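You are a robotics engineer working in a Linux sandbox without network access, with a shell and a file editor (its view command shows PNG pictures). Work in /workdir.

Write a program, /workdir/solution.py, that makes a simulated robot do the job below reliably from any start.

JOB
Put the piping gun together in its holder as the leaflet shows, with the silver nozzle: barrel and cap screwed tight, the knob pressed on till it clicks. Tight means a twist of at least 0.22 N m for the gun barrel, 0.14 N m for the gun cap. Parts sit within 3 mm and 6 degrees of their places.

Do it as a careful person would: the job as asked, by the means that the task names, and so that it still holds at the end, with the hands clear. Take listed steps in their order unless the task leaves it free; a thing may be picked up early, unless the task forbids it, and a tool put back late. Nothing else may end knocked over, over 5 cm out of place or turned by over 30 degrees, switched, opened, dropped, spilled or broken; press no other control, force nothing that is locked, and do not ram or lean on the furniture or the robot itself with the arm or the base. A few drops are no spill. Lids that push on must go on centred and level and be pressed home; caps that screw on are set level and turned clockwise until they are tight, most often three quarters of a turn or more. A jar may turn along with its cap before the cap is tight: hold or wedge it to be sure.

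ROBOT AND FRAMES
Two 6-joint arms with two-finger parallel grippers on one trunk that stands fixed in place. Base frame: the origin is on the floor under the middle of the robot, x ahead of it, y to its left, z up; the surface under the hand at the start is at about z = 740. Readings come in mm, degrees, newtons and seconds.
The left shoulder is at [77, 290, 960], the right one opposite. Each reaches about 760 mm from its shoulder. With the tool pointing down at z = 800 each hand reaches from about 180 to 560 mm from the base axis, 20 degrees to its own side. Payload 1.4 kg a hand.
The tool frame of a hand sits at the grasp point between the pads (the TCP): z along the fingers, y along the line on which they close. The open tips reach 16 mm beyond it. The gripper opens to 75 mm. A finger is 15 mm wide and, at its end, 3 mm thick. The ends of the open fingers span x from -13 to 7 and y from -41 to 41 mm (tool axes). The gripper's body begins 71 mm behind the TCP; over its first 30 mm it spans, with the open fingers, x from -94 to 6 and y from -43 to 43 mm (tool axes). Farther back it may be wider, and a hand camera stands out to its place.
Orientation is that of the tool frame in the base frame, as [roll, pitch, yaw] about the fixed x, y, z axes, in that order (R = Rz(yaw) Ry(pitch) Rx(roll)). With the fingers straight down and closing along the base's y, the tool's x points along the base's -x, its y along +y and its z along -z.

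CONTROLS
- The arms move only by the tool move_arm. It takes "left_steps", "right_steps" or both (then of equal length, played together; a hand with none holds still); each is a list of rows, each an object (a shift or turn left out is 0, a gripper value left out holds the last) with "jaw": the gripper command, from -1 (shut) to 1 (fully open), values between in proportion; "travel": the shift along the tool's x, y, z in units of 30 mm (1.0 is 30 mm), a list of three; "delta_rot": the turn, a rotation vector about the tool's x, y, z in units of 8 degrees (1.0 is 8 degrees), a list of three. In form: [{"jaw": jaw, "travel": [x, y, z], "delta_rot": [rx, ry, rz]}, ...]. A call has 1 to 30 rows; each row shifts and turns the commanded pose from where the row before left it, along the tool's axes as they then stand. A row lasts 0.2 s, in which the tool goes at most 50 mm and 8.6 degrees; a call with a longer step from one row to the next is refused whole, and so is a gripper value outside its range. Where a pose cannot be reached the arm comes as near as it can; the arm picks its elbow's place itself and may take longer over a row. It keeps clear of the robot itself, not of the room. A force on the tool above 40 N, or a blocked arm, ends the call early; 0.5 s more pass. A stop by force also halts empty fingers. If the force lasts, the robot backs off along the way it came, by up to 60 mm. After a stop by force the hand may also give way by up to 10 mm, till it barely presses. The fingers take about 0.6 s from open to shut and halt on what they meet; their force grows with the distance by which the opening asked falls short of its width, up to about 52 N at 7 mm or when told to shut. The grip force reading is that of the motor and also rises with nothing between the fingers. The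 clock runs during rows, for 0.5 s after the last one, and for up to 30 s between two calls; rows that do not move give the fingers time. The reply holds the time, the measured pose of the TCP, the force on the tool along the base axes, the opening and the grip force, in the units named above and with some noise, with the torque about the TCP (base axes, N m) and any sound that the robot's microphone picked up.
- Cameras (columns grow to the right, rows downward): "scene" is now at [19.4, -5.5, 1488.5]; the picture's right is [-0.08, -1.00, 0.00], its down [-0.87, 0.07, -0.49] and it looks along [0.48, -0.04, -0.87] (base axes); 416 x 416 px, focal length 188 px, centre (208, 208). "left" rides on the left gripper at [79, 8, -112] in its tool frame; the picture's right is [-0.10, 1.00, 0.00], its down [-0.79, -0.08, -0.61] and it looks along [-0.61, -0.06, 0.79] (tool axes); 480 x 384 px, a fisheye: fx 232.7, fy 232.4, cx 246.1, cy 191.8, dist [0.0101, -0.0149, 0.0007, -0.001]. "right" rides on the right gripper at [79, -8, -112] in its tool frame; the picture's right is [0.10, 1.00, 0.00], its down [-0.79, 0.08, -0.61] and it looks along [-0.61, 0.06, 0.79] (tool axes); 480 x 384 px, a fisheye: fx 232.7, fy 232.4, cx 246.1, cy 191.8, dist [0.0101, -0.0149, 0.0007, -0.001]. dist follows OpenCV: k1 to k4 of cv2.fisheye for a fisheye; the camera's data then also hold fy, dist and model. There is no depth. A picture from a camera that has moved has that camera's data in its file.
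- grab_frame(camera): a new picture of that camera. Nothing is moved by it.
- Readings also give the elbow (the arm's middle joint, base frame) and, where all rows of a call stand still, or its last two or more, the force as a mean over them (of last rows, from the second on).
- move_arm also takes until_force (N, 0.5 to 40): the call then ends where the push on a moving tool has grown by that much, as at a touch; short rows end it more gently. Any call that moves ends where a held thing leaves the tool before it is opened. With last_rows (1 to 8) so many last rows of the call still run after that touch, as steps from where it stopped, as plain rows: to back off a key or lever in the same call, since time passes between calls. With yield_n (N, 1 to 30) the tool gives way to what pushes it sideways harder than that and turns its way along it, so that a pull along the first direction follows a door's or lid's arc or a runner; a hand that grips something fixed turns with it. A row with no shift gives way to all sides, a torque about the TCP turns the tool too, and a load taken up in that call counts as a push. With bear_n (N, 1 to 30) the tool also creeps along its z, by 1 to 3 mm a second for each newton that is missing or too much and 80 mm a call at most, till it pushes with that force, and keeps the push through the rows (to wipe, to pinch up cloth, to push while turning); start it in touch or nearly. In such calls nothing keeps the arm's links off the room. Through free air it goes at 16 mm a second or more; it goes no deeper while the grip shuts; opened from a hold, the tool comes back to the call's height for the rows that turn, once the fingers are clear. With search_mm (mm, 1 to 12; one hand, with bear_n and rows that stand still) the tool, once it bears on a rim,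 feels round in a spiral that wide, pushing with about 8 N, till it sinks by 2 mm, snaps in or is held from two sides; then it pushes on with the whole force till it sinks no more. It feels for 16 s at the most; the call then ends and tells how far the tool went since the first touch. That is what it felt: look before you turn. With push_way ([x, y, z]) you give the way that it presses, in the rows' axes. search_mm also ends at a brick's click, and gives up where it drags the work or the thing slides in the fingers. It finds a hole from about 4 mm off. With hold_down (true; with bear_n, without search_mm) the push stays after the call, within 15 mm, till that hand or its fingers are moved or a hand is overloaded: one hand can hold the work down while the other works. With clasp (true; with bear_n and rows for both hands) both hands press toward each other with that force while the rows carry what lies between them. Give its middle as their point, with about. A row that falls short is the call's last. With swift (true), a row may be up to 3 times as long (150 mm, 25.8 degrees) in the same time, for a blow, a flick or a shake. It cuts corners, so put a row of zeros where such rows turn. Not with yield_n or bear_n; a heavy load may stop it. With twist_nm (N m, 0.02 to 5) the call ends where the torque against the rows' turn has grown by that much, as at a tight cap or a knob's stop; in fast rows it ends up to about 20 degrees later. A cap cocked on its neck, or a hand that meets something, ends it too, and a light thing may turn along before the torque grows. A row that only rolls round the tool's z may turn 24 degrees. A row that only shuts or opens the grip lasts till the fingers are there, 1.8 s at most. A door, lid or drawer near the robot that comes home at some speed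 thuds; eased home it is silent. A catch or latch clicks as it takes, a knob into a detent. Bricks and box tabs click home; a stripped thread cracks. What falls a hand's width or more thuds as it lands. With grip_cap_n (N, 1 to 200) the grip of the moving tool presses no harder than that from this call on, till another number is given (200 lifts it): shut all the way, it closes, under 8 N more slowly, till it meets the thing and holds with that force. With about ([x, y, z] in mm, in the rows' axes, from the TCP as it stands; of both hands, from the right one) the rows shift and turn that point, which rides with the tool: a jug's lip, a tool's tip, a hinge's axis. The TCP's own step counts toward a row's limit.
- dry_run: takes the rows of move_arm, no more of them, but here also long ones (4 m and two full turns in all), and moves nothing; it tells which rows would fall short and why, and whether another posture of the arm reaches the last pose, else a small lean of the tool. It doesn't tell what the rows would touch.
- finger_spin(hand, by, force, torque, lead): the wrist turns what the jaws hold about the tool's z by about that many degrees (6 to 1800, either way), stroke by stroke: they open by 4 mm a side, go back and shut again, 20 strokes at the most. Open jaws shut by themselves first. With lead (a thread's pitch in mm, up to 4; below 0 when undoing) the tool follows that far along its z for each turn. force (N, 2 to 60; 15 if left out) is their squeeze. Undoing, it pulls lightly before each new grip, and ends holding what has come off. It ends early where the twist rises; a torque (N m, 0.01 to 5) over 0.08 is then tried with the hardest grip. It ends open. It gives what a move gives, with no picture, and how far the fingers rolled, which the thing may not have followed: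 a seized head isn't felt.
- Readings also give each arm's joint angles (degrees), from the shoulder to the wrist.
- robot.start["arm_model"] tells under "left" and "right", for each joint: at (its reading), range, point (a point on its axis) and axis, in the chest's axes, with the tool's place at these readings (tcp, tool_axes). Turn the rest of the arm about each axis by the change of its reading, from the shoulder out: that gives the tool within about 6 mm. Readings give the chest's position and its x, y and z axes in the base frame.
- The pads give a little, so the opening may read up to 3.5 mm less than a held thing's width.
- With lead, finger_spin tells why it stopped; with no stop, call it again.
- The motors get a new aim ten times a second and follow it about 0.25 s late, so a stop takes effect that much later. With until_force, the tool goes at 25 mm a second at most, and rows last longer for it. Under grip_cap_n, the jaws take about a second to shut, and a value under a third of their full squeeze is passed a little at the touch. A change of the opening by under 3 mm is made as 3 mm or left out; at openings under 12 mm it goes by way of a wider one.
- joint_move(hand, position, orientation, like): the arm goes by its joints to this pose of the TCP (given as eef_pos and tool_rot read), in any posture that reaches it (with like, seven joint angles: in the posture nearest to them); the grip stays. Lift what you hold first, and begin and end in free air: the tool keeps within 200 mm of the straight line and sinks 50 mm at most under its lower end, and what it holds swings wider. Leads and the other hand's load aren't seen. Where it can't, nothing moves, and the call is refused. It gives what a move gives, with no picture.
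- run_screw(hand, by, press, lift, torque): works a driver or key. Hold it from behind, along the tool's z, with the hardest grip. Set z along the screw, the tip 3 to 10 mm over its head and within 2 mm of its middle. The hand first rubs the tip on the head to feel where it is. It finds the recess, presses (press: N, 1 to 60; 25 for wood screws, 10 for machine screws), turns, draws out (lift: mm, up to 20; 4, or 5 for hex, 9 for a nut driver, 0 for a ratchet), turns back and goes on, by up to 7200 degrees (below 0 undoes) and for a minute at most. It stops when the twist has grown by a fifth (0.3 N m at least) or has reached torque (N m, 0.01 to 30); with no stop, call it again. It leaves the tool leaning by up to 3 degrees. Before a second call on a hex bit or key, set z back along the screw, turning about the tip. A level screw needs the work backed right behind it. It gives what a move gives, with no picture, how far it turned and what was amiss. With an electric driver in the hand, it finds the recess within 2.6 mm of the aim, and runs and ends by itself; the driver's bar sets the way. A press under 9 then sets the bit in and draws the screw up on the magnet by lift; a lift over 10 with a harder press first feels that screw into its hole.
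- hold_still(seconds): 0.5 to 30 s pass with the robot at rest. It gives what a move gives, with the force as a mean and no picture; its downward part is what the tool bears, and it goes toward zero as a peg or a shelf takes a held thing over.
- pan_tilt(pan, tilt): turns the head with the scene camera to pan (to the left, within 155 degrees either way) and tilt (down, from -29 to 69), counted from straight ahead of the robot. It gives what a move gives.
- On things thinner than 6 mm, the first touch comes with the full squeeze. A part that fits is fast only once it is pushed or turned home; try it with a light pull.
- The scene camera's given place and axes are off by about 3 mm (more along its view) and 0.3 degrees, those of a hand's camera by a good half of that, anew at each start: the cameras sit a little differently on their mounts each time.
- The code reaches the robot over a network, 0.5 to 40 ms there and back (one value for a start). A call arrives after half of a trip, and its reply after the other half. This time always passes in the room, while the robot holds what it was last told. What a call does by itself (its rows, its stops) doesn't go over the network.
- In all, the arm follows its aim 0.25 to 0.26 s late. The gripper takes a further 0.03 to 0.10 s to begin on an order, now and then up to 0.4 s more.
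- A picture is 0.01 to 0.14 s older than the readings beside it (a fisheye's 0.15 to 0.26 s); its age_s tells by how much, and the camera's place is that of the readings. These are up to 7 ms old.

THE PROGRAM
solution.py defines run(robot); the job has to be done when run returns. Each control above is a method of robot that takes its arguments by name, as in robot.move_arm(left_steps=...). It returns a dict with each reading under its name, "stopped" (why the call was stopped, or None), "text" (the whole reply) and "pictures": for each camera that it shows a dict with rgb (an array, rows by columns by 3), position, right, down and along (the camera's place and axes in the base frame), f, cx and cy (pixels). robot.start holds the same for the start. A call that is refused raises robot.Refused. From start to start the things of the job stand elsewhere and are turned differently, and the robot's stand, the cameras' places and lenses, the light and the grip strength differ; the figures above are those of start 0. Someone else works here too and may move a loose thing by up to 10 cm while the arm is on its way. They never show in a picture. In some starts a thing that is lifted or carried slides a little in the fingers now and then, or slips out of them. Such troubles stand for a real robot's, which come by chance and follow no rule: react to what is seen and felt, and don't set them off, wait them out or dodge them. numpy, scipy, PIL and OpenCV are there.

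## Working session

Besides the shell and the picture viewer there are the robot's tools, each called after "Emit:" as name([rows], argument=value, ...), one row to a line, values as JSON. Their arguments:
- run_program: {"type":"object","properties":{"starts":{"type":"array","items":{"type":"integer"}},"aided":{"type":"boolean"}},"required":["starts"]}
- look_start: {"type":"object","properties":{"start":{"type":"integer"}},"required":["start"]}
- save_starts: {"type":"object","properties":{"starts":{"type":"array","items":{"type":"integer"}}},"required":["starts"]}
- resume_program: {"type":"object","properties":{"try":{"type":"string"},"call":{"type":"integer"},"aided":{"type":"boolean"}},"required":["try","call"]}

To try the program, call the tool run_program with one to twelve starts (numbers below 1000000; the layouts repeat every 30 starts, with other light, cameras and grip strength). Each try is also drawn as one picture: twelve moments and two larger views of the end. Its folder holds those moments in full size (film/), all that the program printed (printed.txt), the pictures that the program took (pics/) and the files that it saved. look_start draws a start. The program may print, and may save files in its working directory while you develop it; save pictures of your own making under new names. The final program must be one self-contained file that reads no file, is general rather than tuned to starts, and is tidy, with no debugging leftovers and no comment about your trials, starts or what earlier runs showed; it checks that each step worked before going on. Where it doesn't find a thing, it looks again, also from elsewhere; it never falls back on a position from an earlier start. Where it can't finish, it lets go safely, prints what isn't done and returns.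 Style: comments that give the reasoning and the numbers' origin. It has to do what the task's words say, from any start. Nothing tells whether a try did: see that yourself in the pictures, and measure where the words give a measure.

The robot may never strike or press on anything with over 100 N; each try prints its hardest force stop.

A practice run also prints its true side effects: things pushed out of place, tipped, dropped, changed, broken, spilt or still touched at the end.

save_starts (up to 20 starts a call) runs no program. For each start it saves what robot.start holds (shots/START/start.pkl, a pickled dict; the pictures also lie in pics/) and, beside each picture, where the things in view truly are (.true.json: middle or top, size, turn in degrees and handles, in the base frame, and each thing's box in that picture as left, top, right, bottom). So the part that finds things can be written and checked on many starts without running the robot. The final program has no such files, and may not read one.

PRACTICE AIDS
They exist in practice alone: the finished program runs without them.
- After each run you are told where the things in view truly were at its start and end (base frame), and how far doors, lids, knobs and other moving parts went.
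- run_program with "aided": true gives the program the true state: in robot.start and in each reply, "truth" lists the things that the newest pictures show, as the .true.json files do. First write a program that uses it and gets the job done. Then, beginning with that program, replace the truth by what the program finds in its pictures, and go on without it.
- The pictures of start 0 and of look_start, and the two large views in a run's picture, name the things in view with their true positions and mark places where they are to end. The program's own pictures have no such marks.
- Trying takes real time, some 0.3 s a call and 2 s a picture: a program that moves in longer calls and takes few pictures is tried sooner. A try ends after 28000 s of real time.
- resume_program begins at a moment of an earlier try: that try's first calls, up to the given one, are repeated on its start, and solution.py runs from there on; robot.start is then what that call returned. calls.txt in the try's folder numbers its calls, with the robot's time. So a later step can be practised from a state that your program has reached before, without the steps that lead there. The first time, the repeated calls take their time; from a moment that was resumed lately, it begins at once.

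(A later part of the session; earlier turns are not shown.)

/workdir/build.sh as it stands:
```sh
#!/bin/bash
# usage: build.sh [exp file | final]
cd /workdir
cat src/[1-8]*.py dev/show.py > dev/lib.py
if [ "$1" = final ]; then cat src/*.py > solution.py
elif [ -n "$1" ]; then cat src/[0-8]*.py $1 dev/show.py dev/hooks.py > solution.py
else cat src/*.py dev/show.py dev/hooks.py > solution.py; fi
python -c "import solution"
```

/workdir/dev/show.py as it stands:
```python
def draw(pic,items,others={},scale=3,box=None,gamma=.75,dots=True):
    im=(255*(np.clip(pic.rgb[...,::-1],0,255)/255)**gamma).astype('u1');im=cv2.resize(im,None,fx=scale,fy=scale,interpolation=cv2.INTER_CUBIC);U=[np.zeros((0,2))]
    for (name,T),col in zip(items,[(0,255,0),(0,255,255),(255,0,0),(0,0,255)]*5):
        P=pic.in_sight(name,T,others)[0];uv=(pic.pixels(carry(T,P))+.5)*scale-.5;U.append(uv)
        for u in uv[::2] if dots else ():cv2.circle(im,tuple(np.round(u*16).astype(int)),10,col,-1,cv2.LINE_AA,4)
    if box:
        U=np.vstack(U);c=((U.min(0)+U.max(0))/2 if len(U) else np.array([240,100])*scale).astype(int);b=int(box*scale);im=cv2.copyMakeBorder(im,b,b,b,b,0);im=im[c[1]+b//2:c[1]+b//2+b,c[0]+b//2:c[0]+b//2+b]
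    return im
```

Emit:
run_program(starts=[336,337,338,339,340,341,342,343,344,345], aided=true)

```text
start 336: the program ran to its end; ended at 1966 s after 1199 calls; force stops 0; side effects: pg knob is still touched; picture: runs/049_start336/film.png
truly, at the start (base frame, mm): gun collar middle [259.0, 166.0, 752.0], turned -59.0 degrees; round nozzle middle [587.0, 93.0, 757.0], turned 11.0 degrees; gun plunger middle [295.0, -152.0, 807.0], turned 18.0 degrees; dose sleeve middle [408.0, -85.0, 751.0], turned -145.0 degrees; gun barrel middle [565.0, -38.0, 760.0], turned 59.0 degrees; gun cap middle [526.0, -134.0, 749.0], turned 13.0 degrees; gun knob middle [261.0, 25.0, 752.0], turned 96.0 degrees; star nozzle middle [425.0, 154.0, 762.0], turned -90.0 degrees; nozzle block middle [425.0, 190.0, 750.0], turned -90.0 degrees; mill crank middle [340.0, 490.0, 749.0], turned 0.0 degrees
truly, at the end (base frame, mm): gun collar middle [435.0, 0.0, 802.0], turned -92.0 degrees; gun barrel middle [435.0, 0.0, 840.0], turned 95.0 degrees; gun cap middle [435.0, 0.0, 882.0], turned 47.0 degrees; thumb nut middle [330.0, 575.0, 748.0], turned -90.0 degrees; mill crank middle [340.0, 490.0, 749.0], turned 0.0 degrees; thumb nut middle [330.0, 635.0, 748.0], turned -90.0 degrees; long shaft roller middle [453.0, 532.0, 770.0], turned 16.0 degrees; roller rest middle [495.0, 555.0, 747.0], turned -90.0 degrees; short shaft roller middle [537.0, 555.0, 770.0], turned 1.0 degrees; nozzle block middle [425.0, 190.0, 750.0], turned -90.0 degrees
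66 Trouble: test drop of the collar.
143 Trouble: test drop of the nozzle.
217 Trouble: test drop of the barrel.
419 Trouble: test drop of the plunger.
459 Trouble: the plunger has to be taken anew.
539 Trouble: test drop of the cap.
552 Trouble: the cap is no longer there.
754 Trouble: test drop of the sleeve.
799 Trouble: the sleeve has to be taken anew.
879 Trouble: test drop of the knob.
915 Trouble: the knob is nowhere to be seen.
951 Trouble: the knob is nowhere to be seen.
985 Trouble: the knob is nowhere to be seen.
1020 Trouble: the knob is nowhere to be seen.
1055 Trouble: the knob is nowhere to be seen.
1091 Trouble: the knob is nowhere to be seen.
1124 Trouble: the knob is nowhere to be seen.
1159 Trouble: the knob is nowhere to be seen.
1195 Trouble: the knob is nowhere to be seen.
1195 Stopped: the knob could not be fitted.
1199 Not done: knob.

start 337: the program ran to its end; ended at 1597 s after 1107 calls; force stops 1, the hardest at 40 N; side effects: none; picture: runs/049_start337/film.png
truly, at the start (base frame, mm): gun collar middle [226.0, 4.0, 752.0], turned 164.0 degrees; round nozzle middle [237.0, -82.0, 757.0], turned 139.0 degrees; gun plunger middle [546.0, -50.0, 807.0], turned -179.0 degrees; dose sleeve middle [528.0, -148.0, 751.0], turned 116.0 degrees; gun barrel middle [444.0, -11.0, 760.0], turned 101.0 degrees; gun cap middle [432.0, -193.0, 749.0], turned 106.0 degrees; gun knob middle [562.0, -248.0, 752.0], turned 5.0 degrees; star nozzle middle [375.0, 104.0, 762.0], turned -90.0 degrees; nozzle block middle [375.0, 140.0, 750.0], turned -90.0 degrees
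truly, at the end (base frame, mm): gun collar middle [385.0, -50.0, 802.0], turned 148.0 degrees; gun plunger middle [385.0, -51.0, 865.0], turned -101.0 degrees; dose sleeve middle [385.0, -50.0, 902.0], turned 82.0 degrees; gun barrel middle [385.0, -50.0, 840.0], turned 170.0 degrees; gun cap middle [385.0, -50.0, 882.0], turned 117.0 degrees; gun knob middle [385.0, -51.0, 935.0], turned 63.0 degrees; thumb nut middle [280.0, 525.0, 748.0], turned -90.0 degrees; mill crank middle [290.0, 440.0, 749.0], turned 0.0 degrees; thumb nut middle [280.0, 585.0, 748.0], turned -90.0 degrees; long shaft roller middle [403.0, 482.0, 770.0], turned 16.0 degrees; roller rest middle [445.0, 505.0, 747.0], turned -90.0 degrees; short shaft roller middle [487.0, 505.0, 770.0], turned 1.0 degrees
65 Trouble: test drop of the collar.
86 Trouble: the hand meets something.
102 Trouble: stopped in row 3 (right hand): the force on the tool passed its limit at 40 N (the readings are from after the stop); the commanded pose is now the measured one.
142 Trouble: the collar has to be taken anew.
220 Trouble: test drop of the nozzle.
318 Trouble: test drop of the barrel.
357 Trouble: the barrel has to be taken anew.
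555 Trouble: test drop of the plunger.
600 Trouble: the plunger has to be taken anew.
640 Trouble: the plunger has to be taken anew.
675 Trouble: the plunger has to be taken anew.
754 Trouble: test drop of the cap.
949 Trouble: test drop of the sleeve.
1032 Trouble: test drop of the knob.
1107 The piping gun is put together.

start 338: the program ran to its end; ended at 1875 s after 1280 calls; force stops 0; side effects: none; picture: runs/049_start338/film.png
truly, at the start (base frame, mm): gun collar middle [445.0, -259.0, 752.0], turned 130.0 degrees; round nozzle middle [287.0, 34.0, 757.0], turned 157.0 degrees; gun plunger middle [352.0, -321.0, 807.0], turned 87.0 degrees; dose sleeve middle [475.0, -331.0, 751.0], turned -121.0 degrees; gun barrel middle [529.0, -65.0, 760.0], turned -120.0 degrees; gun cap middle [245.0, -160.0, 749.0], turned 40.0 degrees; gun knob middle [364.0, -234.0, 752.0], turned 94.0 degrees; star nozzle middle [375.0, 54.0, 762.0], turned -90.0 degrees; nozzle block middle [375.0, 90.0, 750.0], turned -90.0 degrees
truly, at the end (base frame, mm): gun collar middle [385.0, -100.0, 802.0], turned -152.0 degrees; round nozzle middle [385.0, -101.0, 778.0], turned 57.0 degrees; gun plunger middle [384.0, -100.0, 865.0], turned -52.0 degrees; dose sleeve middle [385.0, -100.0, 902.0], turned 159.0 degrees; gun barrel middle [385.0, -100.0, 840.0], turned -165.0 degrees; gun cap middle [385.0, -100.0, 882.0], turned 30.0 degrees; gun knob middle [384.0, -100.0, 935.0], turned 161.0 degrees; thumb nut middle [280.0, 535.0, 748.0], turned -90.0 degrees; thumb nut middle [280.0, 475.0, 748.0], turned -90.0 degrees; mill crank middle [290.0, 390.0, 749.0], turned 0.0 degrees; long shaft roller middle [403.0, 432.0, 770.0], turned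 16.0 degrees; roller rest middle [445.0, 455.0, 747.0], turned -90.0 degrees; short shaft roller middle [487.0, 455.0, 770.0], turned 1.0 degrees; flour drawer middle [315.0, 820.0, 761.0], turned -90.0 degrees
66 Trouble: test drop of the collar.
134 Trouble: test drop of the nozzle.
159 Trouble: the hand meets something.
213 Trouble: the hand meets something.
260 Trouble: the hand meets something.
292 Trouble: the hand meets something.
313 Trouble: the hand meets something.
340 Trouble: stopped in row 4 (right hand): the held thing left the tool; the commanded pose is now the measured one.
382 Trouble: the nozzle has to be taken anew.
460 Trouble: test drop of the barrel.
690 Trouble: test drop of the plunger.
737 Trouble: the plunger has to be taken anew.
892 Trouble: test drop of the cap.
1094 Trouble: test drop of the sleeve.
1133 Trouble: the sleeve has to be taken anew.
1205 Trouble: test drop of the knob.
1280 The piping gun is put together.

start 339: the program ran to its end; ended at 1303 s after 941 calls; force stops 0; side effects: none; picture: runs/049_start339/film.png
truly, at the start (base frame, mm): gun collar middle [326.0, 135.0, 752.0], turned -37.0 degrees; round nozzle middle [478.0, 406.0, 757.0], turned -23.0 degrees; gun plunger middle [591.0, 44.0, 807.0], turned -58.0 degrees; dose sleeve middle [279.0, -107.0, 751.0], turned 172.0 degrees; gun barrel middle [349.0, 249.0, 760.0], turned -102.0 degrees; gun cap middle [519.0, -56.0, 749.0], turned 168.0 degrees; gun knob middle [282.0, -25.0, 752.0], turned -149.0 degrees; star nozzle middle [425.0, 204.0, 762.0], turned -90.0 degrees; nozzle block middle [425.0, 240.0, 750.0], turned -90.0 degrees; mill crank middle [340.0, 540.0, 749.0], turned 0.0 degrees
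truly, at the end (base frame, mm): gun collar middle [435.0, 50.0, 802.0], turned -31.0 degrees; dose sleeve middle [435.0, 50.0, 902.0], turned -67.0 degrees; gun barrel middle [435.0, 50.0, 840.0], turned 123.0 degrees; gun cap middle [435.0, 50.0, 882.0], turned 168.0 degrees; gun knob middle [435.0, 51.0, 935.0], turned 164.0 degrees; mill crank middle [340.0, 540.0, 749.0], turned 0.0 degrees; thumb nut middle [330.0, 625.0, 748.0], turned -90.0 degrees; thumb nut middle [330.0, 685.0, 748.0], turned -90.0 degrees; long shaft roller middle [453.0, 582.0, 770.0], turned 16.0 degrees; roller rest middle [495.0, 605.0, 747.0], turned -90.0 degrees; nozzle block middle [425.0, 240.0, 750.0], turned -90.0 degrees; short shaft roller middle [537.0, 605.0, 770.0], turned 1.0 degrees; star nozzle middle [425.0, 204.0, 762.0], turned -90.0 degrees
67 Trouble: test drop of the collar.
135 Trouble: test drop of the nozzle.
206 Trouble: test drop of the barrel.
410 Trouble: test drop of the plunger.
450 Trouble: the plunger has to be taken anew.
525 Trouble: test drop of the cap.
732 Trouble: test drop of the sleeve.
792 Trouble: the knob is no longer there.
820 Trouble: test drop of the knob.
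858 Trouble: the knob has to be taken anew.
941 The piping gun is put together.

start 340: the program ran to its end; ended at 1306 s after 963 calls; force stops 0; side effects: none; picture: runs/049_start340/film.png
truly, at the start (base frame, mm): gun collar middle [302.0, -204.0, 752.0], turned -85.0 degrees; round nozzle middle [264.0, 28.0, 757.0], turned 122.0 degrees; gun plunger middle [350.0, -108.0, 807.0], turned -93.0 degrees; dose sleeve middle [500.0, -109.0, 751.0], turned -106.0 degrees; gun barrel middle [535.0, 138.0, 760.0], turned 64.0 degrees; gun cap middle [593.0, 15.0, 749.0], turned 126.0 degrees; gun knob middle [568.0, -193.0, 752.0], turned 169.0 degrees; mill crank middle [340.0, 440.0, 749.0], turned 0.0 degrees; thumb nut middle [330.0, 525.0, 748.0], turned -90.0 degrees; long shaft roller middle [453.0, 482.0, 770.0], turned 16.0 degrees; thumb nut middle [330.0, 585.0, 748.0], turned -90.0 degrees; roller rest middle [495.0, 505.0, 747.0], turned -90.0 degrees; short shaft roller middle [537.0, 505.0, 770.0], turned 1.0 degrees; star nozzle middle [425.0, 104.0, 762.0], turned -90.0 degrees; nozzle block middle [425.0, 140.0, 750.0], turned -90.0 degrees
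truly, at the end (base frame, mm): gun collar middle [435.0, -50.0, 802.0], turned -32.0 degrees; gun plunger middle [435.0, -50.0, 865.0], turned 73.0 degrees; gun barrel middle [435.0, -50.0, 840.0], turned 41.0 degrees; gun cap middle [435.0, -50.0, 882.0], turned 74.0 degrees; gun knob middle [435.0, -50.0, 935.0], turned -65.0 degrees; thumb nut middle [330.0, 525.0, 748.0], turned -90.0 degrees; thumb nut middle [330.0, 585.0, 748.0], turned -90.0 degrees; mill crank middle [340.0, 440.0, 749.0], turned 0.0 degrees; long shaft roller middle [453.0, 482.0, 770.0], turned 16.0 degrees; roller rest middle [495.0, 505.0, 747.0], turned -90.0 degrees; short shaft roller middle [537.0, 505.0, 770.0], turned 1.0 degrees
66 Trouble: test drop of the collar.
135 Trouble: test drop of the nozzle.
197 Trouble: stopped in row 4 (left hand): the held thing left the tool; the commanded pose is now the measured one.
221 Trouble: test drop of the barrel.
427 Trouble: test drop of the plunger.
466 Trouble: the plunger has to be taken anew.
557 Trouble: test drop of the cap.
753 Trouble: test drop of the sleeve.
843 Trouble: test drop of the knob.
885 Trouble: the knob has to be taken anew.
963 The piping gun is put together.

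start 341: the program ran to its end; ended at 1207 s after 877 calls; force stops 0; side effects: none; picture: runs/049_start341/film.png
truly, at the start (base frame, mm): gun collar middle [331.0, 44.0, 752.0], turned 161.0 degrees; round nozzle middle [515.0, 209.0, 757.0], turned 72.0 degrees; gun plunger middle [310.0, -246.0, 807.0], turned 75.0 degrees; dose sleeve middle [469.0, -241.0, 751.0], turned 70.0 degrees; gun barrel middle [552.0, -47.0, 760.0], turned 85.0 degrees; gun cap middle [620.0, -240.0, 749.0], turned 33.0 degrees; gun knob middle [308.0, -80.0, 752.0], turned 116.0 degrees; star nozzle middle [425.0, 154.0, 762.0], turned -90.0 degrees; nozzle block middle [425.0, 190.0, 750.0], turned -90.0 degrees
truly, at the end (base frame, mm): gun collar middle [435.0, 0.0, 802.0], turned -152.0 degrees; gun plunger middle [434.0, 0.0, 865.0], turned 172.0 degrees; dose sleeve middle [435.0, 0.0, 902.0], turned 115.0 degrees; gun barrel middle [435.0, 0.0, 840.0], turned 111.0 degrees; gun cap middle [435.0, 0.0, 882.0], turned 31.0 degrees; gun knob middle [434.0, 0.0, 935.0], turned 76.0 degrees; mill crank middle [340.0, 490.0, 749.0], turned 0.0 degrees; thumb nut middle [330.0, 575.0, 748.0], turned -90.0 degrees; thumb nut middle [330.0, 635.0, 748.0], turned -90.0 degrees; long shaft roller middle [453.0, 532.0, 770.0], turned 16.0 degrees; roller rest middle [495.0, 555.0, 747.0], turned -90.0 degrees; short shaft roller middle [537.0, 555.0, 770.0], turned 1.0 degrees; nozzle block middle [425.0, 191.0, 750.0], turned -90.0 degrees
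66 Trouble: test drop of the collar.
80 Trouble: the collar is no longer there.
150 Trouble: test drop of the nozzle.
169 Trouble: stopped in row 4 (left hand): the held thing left the tool; the commanded pose is now the measured one.
249 Trouble: test drop of the barrel.
455 Trouble: test drop of the plunger.
532 Trouble: test drop of the cap.
735 Trouble: test drop of the sleeve.
803 Trouble: test drop of the knob.
877 The piping gun is put together.

start 342: the program ran to its end; ended at 1947 s after 1077 calls; force stops 0; side effects: pg plunger on the floor; picture: runs/049_start342/film.png
truly, at the start (base frame, mm): gun collar middle [298.0, 280.0, 752.0], turned -179.0 degrees; round nozzle middle [524.0, 332.0, 757.0], turned 36.0 degrees; gun plunger middle [314.0, -278.0, 807.0], turned -164.0 degrees; dose sleeve middle [484.0, -53.0, 751.0], turned -48.0 degrees; gun barrel middle [302.0, 60.0, 760.0], turned 152.0 degrees; gun cap middle [564.0, 88.0, 749.0], turned 85.0 degrees; gun knob middle [383.0, -219.0, 752.0], turned 55.0 degrees; mill crank middle [340.0, 540.0, 749.0], turned 0.0 degrees; thumb nut middle [330.0, 625.0, 748.0], turned -90.0 degrees; long shaft roller middle [453.0, 582.0, 770.0], turned 16.0 degrees; thumb nut middle [330.0, 685.0, 748.0], turned -90.0 degrees; nozzle block middle [425.0, 240.0, 750.0], turned -90.0 degrees; star nozzle middle [425.0, 204.0, 762.0], turned -90.0 degrees; roller rest middle [495.0, 605.0, 747.0], turned -90.0 degrees; short shaft roller middle [537.0, 605.0, 770.0], turned 1.0 degrees
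truly, at the end (base frame, mm): gun collar middle [435.0, 50.0, 802.0], turned 148.0 degrees; gun plunger middle [399.0, -380.0, 12.0], turned 165.0 degrees; dose sleeve middle [484.0, -53.0, 751.0], turned -48.0 degrees; gun barrel middle [435.0, 50.0, 840.0], turned -154.0 degrees; gun cap middle [564.0, 88.0, 749.0], turned 85.0 degrees; gun knob middle [383.0, -216.0, 752.0], turned 55.0 degrees; mill crank middle [340.0, 540.0, 749.0], turned 0.0 degrees; thumb nut middle [330.0, 625.0, 748.0], turned -90.0 degrees; thumb nut middle [330.0, 685.0, 748.0], turned -90.0 degrees; long shaft roller middle [453.0, 582.0, 770.0], turned 16.0 degrees; roller rest middle [495.0, 605.0, 747.0], turned -90.0 degrees; short shaft roller middle [537.0, 605.0, 770.0], turned 1.0 degrees; nozzle block middle [425.0, 240.0, 750.0], turned -90.0 degrees; star nozzle middle [425.0, 204.0, 762.0], turned -90.0 degrees
64 Trouble: test drop of the collar.
234 Trouble: test drop of the nozzle.
305 Trouble: test drop of the barrel.
497 Trouble: test drop of the plunger.
563 Trouble: the plunger is nowhere to be seen.
621 Trouble: the plunger is nowhere to be seen.
696 Trouble: the plunger is nowhere to be seen.
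764 Trouble: the plunger is nowhere to be seen.
823 Trouble: the plunger is nowhere to be seen.
878 Trouble: the plunger is nowhere to be seen.
936 Trouble: the plunger is nowhere to be seen.
1008 Trouble: the plunger is nowhere to be seen.
1073 Trouble: the plunger is nowhere to be seen.
1073 Stopped: the plunger could not be fitted.
1077 Not done: plunger, cap, sleeve, knob.

start 343: the program ran to its end; ended at 1339 s after 979 calls; force stops 0; side effects: none; picture: runs/049_start343/film.png
truly, at the start (base frame, mm): gun collar middle [344.0, 32.0, 752.0], turned -52.0 degrees; round nozzle middle [398.0, -136.0, 757.0], turned 73.0 degrees; gun plunger middle [562.0, -162.0, 807.0], turned 94.0 degrees; dose sleeve middle [357.0, -320.0, 751.0], turned -156.0 degrees; gun barrel middle [606.0, -42.0, 760.0], turned 115.0 degrees; gun cap middle [361.0, -225.0, 749.0], turned -83.0 degrees; gun knob middle [514.0, -367.0, 752.0], turned -158.0 degrees; star nozzle middle [475.0, 54.0, 762.0], turned -90.0 degrees; nozzle block middle [475.0, 90.0, 750.0], turned -90.0 degrees; mill crank middle [390.0, 390.0, 749.0], turned 0.0 degrees
truly, at the end (base frame, mm): gun collar middle [485.0, -100.0, 802.0], turned -31.0 degrees; round nozzle middle [485.0, -100.0, 778.0], turned -125.0 degrees; gun plunger middle [484.0, -101.0, 865.0], turned 76.0 degrees; dose sleeve middle [484.0, -100.0, 902.0], turned -129.0 degrees; gun barrel middle [485.0, -100.0, 840.0], turned -116.0 degrees; gun cap middle [485.0, -100.0, 882.0], turned -97.0 degrees; gun knob middle [484.0, -101.0, 935.0], turned -137.0 degrees; thumb nut middle [380.0, 535.0, 748.0], turned -90.0 degrees; thumb nut middle [380.0, 475.0, 748.0], turned -90.0 degrees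; mill crank middle [390.0, 390.0, 749.0], turned 0.0 degrees; long shaft roller middle [503.0, 432.0, 770.0], turned 16.0 degrees; roller rest middle [545.0, 455.0, 747.0], turned -90.0 degrees; short shaft roller middle [587.0, 455.0, 770.0], turned 1.0 degrees; flour drawer middle [415.0, 820.0, 761.0], turned -90.0 degrees
65 Trouble: test drop of the collar.
138 Trouble: test drop of the nozzle.
154 Trouble: the nozzle is no longer there.
239 Trouble: test drop of the barrel.
447 Trouble: test drop of the plunger.
483 Trouble: the plunger has to be taken anew.
517 Trouble: the plunger has to be taken anew.
617 Trouble: test drop of the cap.
831 Trouble: test drop of the sleeve.
900 Trouble: test drop of the knob.
979 The piping gun is put together.

start 344: the program ran to its end; ended at 1316 s after 962 calls; force stops 0; side effects: none; picture: runs/049_start344/film.png
truly, at the start (base frame, mm): gun collar middle [530.0, 132.0, 752.0], turned 42.0 degrees; round nozzle middle [282.0, 131.0, 757.0], turned -57.0 degrees; gun plunger middle [435.0, -183.0, 807.0], turned 116.0 degrees; dose sleeve middle [386.0, -16.0, 751.0], turned 99.0 degrees; gun barrel middle [260.0, 242.0, 760.0], turned 146.0 degrees; gun cap middle [518.0, 6.0, 749.0], turned 82.0 degrees; gun knob middle [310.0, -145.0, 752.0], turned -140.0 degrees; star nozzle middle [425.0, 254.0, 762.0], turned -90.0 degrees; nozzle block middle [425.0, 290.0, 750.0], turned -90.0 degrees; leaflet middle [725.0, 22.0, 873.0], turned -103.0 degrees
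truly, at the end (base frame, mm): gun collar middle [435.0, 100.0, 802.0], turned 88.0 degrees; dose sleeve middle [435.0, 100.0, 902.0], turned 143.0 degrees; gun barrel middle [435.0, 100.0, 840.0], turned 88.0 degrees; gun cap middle [435.0, 100.0, 882.0], turned 112.0 degrees; gun knob middle [435.0, 100.0, 935.0], turned -80.0 degrees; mill crank middle [340.0, 590.0, 749.0], turned 0.0 degrees; thumb nut middle [330.0, 675.0, 748.0], turned -90.0 degrees; long shaft roller middle [453.0, 632.0, 770.0], turned 16.0 degrees; thumb nut middle [330.0, 735.0, 748.0], turned -90.0 degrees; nozzle block middle [425.0, 290.0, 750.0], turned -90.0 degrees; star nozzle middle [425.0, 254.0, 762.0], turned -90.0 degrees; roller rest middle [495.0, 655.0, 747.0], turned -90.0 degrees; short shaft roller middle [537.0, 655.0, 770.0], turned 1.0 degrees
69 Trouble: test drop of the collar.
138 Trouble: test drop of the nozzle.
209 Trouble: test drop of the barrel.
243 Trouble: the barrel has to be taken anew.
437 Trouble: test drop of the plunger.
480 Trouble: the plunger has to be taken anew.
560 Trouble: test drop of the cap.
763 Trouble: test drop of the sleeve.
843 Trouble: test drop of the knob.
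883 Trouble: the knob has to be taken anew.
962 The piping gun is put together.

start 345: the program ran to its end; ended at 1272 s after 919 calls; force stops 0; side effects: none; picture: runs/049_start345/film.png
truly, at the start (base frame, mm): gun collar middle [551.0, 130.0, 752.0], turned -82.0 degrees; round nozzle middle [265.0, 169.0, 757.0], turned 120.0 degrees; gun plunger middle [310.0, -233.0, 807.0], turned 127.0 degrees; dose sleeve middle [406.0, -80.0, 751.0], turned -153.0 degrees; gun barrel middle [302.0, 1.0, 760.0], turned 103.0 degrees; gun cap middle [420.0, -166.0, 749.0], turned -13.0 degrees; gun knob middle [574.0, 49.0, 752.0], turned -155.0 degrees; star nozzle middle [425.0, 154.0, 762.0], turned -90.0 degrees; nozzle block middle [425.0, 190.0, 750.0], turned -90.0 degrees
truly, at the end (base frame, mm): gun collar middle [435.0, 0.0, 802.0], turned -92.0 degrees; gun plunger middle [435.0, 1.0, 865.0], turned 141.0 degrees; dose sleeve middle [435.0, 0.0, 902.0], turned -112.0 degrees; gun barrel middle [435.0, 0.0, 840.0], turned -150.0 degrees; gun cap middle [435.0, 0.0, 882.0], turned -74.0 degrees; gun knob middle [435.0, 1.0, 935.0], turned 62.0 degrees; thumb nut middle [330.0, 575.0, 748.0], turned -90.0 degrees; mill crank middle [340.0, 490.0, 749.0], turned 0.0 degrees; thumb nut middle [330.0, 635.0, 748.0], turned -90.0 degrees; long shaft roller middle [453.0, 532.0, 770.0], turned 16.0 degrees; roller rest middle [495.0, 555.0, 747.0], turned -90.0 degrees; short shaft roller middle [537.0, 555.0, 770.0], turned 1.0 degrees; nozzle block middle [425.0, 190.0, 750.0], turned -90.0 degrees
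67 Trouble: test drop of the collar.
139 Trouble: test drop of the nozzle.
211 Trouble: test drop of the barrel.
418 Trouble: test drop of the plunger.
491 Trouble: test drop of the cap.
699 Trouble: test drop of the sleeve.
770 Trouble: test drop of the knob.
815 Trouble: the knob has to be taken anew.
842 Trouble: the knob is no longer there.
919 The piping gun is put together.
```

```bash
cd /workdir && ./build.sh final && cmp solution.py /tmp/final_v1.py && echo same; wc solution.py; ls; ls runs | tail -15
```

```text
same
  2059  13029 102075 solution.py
build.sh
dev
ev.sh
exp
final_v1.py.txt
kin0.py
mont.py
pics
pr.sh
runs
shots
solution.py
src
start0
v
048_start331
048_start332
048_start333
048_start334
048_start335
049_start336
049_start337
049_start338
049_start339
049_start340
049_start341
049_start342
049_start343
049_start344
049_start345
```

```bash
cd /workdir && cat pr.sh; wc -l runs/049_start336/printed.txt runs/049_start336/dbg.txt; cat runs/049_start336/printed.txt | cut -c1-200 | tail -40
```

```text
#!/bin/bash
# pr.sh RUNPREFIX [from] [to]: compact print
d=$(ls -d /workdir/runs/$1* | head -1)
awk -v a=${2:-0} -v b=${3:-99999} '/^\[[0-9]+ /{n=substr($1,2)+0} n>=a&&n<=b' $(ls $d/dbg.txt $d/printed.txt 2>/dev/null | head -1) | sed 's/  */ /g; s/\[ /[/g; s/ \]/]/g' | cut -c1-${W:-170}
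   21 runs/049_start336/printed.txt
  900 runs/049_start336/dbg.txt
  921 total
66 Trouble: test drop of the collar.
143 Trouble: test drop of the nozzle.
217 Trouble: test drop of the barrel.
419 Trouble: test drop of the plunger.
459 Trouble: the plunger has to be taken anew.
539 Trouble: test drop of the cap.
552 Trouble: the cap is no longer there.
754 Trouble: test drop of the sleeve.
799 Trouble: the sleeve has to be taken anew.
879 Trouble: test drop of the knob.
915 Trouble: the knob is nowhere to be seen.
951 Trouble: the knob is nowhere to be seen.
985 Trouble: the knob is nowhere to be seen.
1020 Trouble: the knob is nowhere to be seen.
1055 Trouble: the knob is nowhere to be seen.
1091 Trouble: the knob is nowhere to be seen.
1124 Trouble: the knob is nowhere to be seen.
1159 Trouble: the knob is nowhere to be seen.
1195 Trouble: the knob is nowhere to be seen.
1195 Stopped: the knob could not be fitted.
1199 Not done: knob.
```

```bash
cd /workdir && W=190 ./pr.sh 049_start336 860 925; ls runs/049_start336 | head -30; cat exp/drop.py
```

```text
[862 1202] > inspect knob
[865 1209] around 1.00 overlap 0.97
[865 1209] recognise knob [264.6 26.3 751.6] tilt 0 head -55 truth [261.0, 25.0, 752.0] yaw 96.0 tilt 0
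[865 1209] < inspect True
[865 1209] > pick knob
[868 1214] fit knob 0.68 d [0.46 -0.97 0.01 0.1 0.03 -0.] mid [265. 25.3 751.6] tilt 0.2 [261.0, 25.0, 752.0] yaw 96.0 tilt 0
[868 1214] fit knob 0.67 d [0.48 0.96 -0.08 0.09 0.02 -0.] mid [265. 25.2 751.5] tilt 0.1 [261.0, 25.0, 752.0] yaw 96.0 tilt 0
[871 1216] fit knob 0.58 d [0.44 0.19 -0.26 0.08 -0.11 -0.06] mid [265.4 25.5 751.4] tilt 0.2 [261.0, 25.0, 752.0] yaw 96.0 tilt 0
[871 1216] fit knob 0.58 d [0.44 0.19 -0.26 0.08 -0.11 -0.06] mid [265.4 25.5 751.4] tilt 0.2 [261.0, 25.0, 752.0] yaw 96.0 tilt 0
[877 1223] fit knob 0.61 d [-0.32 0.71 0.17 0.21 0.16 -0.] mid [262.5 30.8 793.3] tilt 1.1 [258.0, 30.0, 794.0] yaw 96.0 tilt 1
[877 1223] fit knob 0.61 d [-0.32 0.71 0.17 0.21 0.16 -0.] mid [262.5 30.8 793.3] tilt 1.1 [258.0, 30.0, 794.0] yaw 96.0 tilt 1
[877 1223] load knob moved [0.6 -0. -0.4 0.1 0.3 -0.] 
[877 1223] > put_on left
[878 1226] DROP knob [384. -24. 921.] tilt 6.08
[879 1227] !! move_arm None {'heard': 'thud, thud'}
[879 1227] < put_on TROUBLE test drop of the knob
[879 1227] < add TROUBLE test drop of the knob
[879 1227] PRINT Trouble: test drop of the knob.
[879 1227] > recover knob
[883 1232] > add knob
[883 1232] SNAP 
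[883 1232] > find knob
[883 1232] > survey
[886 1239] > inspect knob
[889 1245] recognise knob None truth [-17.0, -132.0, 157.0] yaw -172.0 tilt 90
[893 1258] recognise knob None truth 
[893 1258] < inspect False
[915 1307] < find TROUBLE the knob is nowhere to be seen
[915 1307] < add TROUBLE the knob is nowhere to be seen
[915 1307] PRINT Trouble: the knob is nowhere to be seen.
[915 1307] > recover knob
[918 1310] > add knob
[918 1310] SNAP 
[918 1310] > find knob
[918 1310] > survey
[921 1317] > inspect knob
[924 1323] recognise knob None truth [-17.0, -132.0, 157.0] yaw -172.0 tilt 90
calls.txt
dbg.txt
film
film.png
log.pkl
pics
printed.txt
snap1023.pkl
snap1058.pkl
snap1094.pkl
snap1127.pkl
snap1162.pkl
snap123.pkl
snap147.pkl
snap194.pkl
snap221.pkl
snap399.pkl
snap423.pkl
snap45.pkl
snap462.pkl
snap516.pkl
snap543.pkl
snap555.pkl
snap70.pkl
snap735.pkl
snap758.pkl
snap802.pkl
snap859.pkl
snap883.pkl
snap918.pkl

# ======== experiment: drop each part once
_put_on=Job.put_on
DROPPED=set()
def put_on_drop(s,arm):
    name=arm.holds
    if name in DROPPED:return _put_on(s,arm)
    DROPPED.add(name);rng=np.random.default_rng(int(abs(arm.q).sum()*1000))
    part=PARTS[name];tools,cost=s.approaches(arm,name,arm.held)
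    if cost.min()<np.inf and rng.random()<.7:
        goal=arm.model.angles(shift(0,0,part.clear+20-part.rest)@tools[cost.argmin()])
        way=s.bench.route(arm,goal,arm.width);f=rng.uniform(.15,.7)
        arm.glide([arm.q+f*(way[0]-arm.q)])
    say('DROP',name,arm.load[:3,3].round(),'tilt',angle_between(arm.load[:3,2],Z))
    arm.play([arm.aim]*4,opening(name,6),grip_cap_n=200)
    raise Trouble('test drop of the '+name)
Job.put_on=put_on_drop


def run(robot):
    job = Job(robot)
    for step in (job.assemble, job.withdraw):
        try:
            step()
        except (Trouble, robot.Refused) as trouble:
            print(f"Stopped: {trouble}.")
    left = [name for name in PARTS if name not in job.done]
    print(f"Not done: {', '.join(left)}." if left else "The piping gun is put together.")
```

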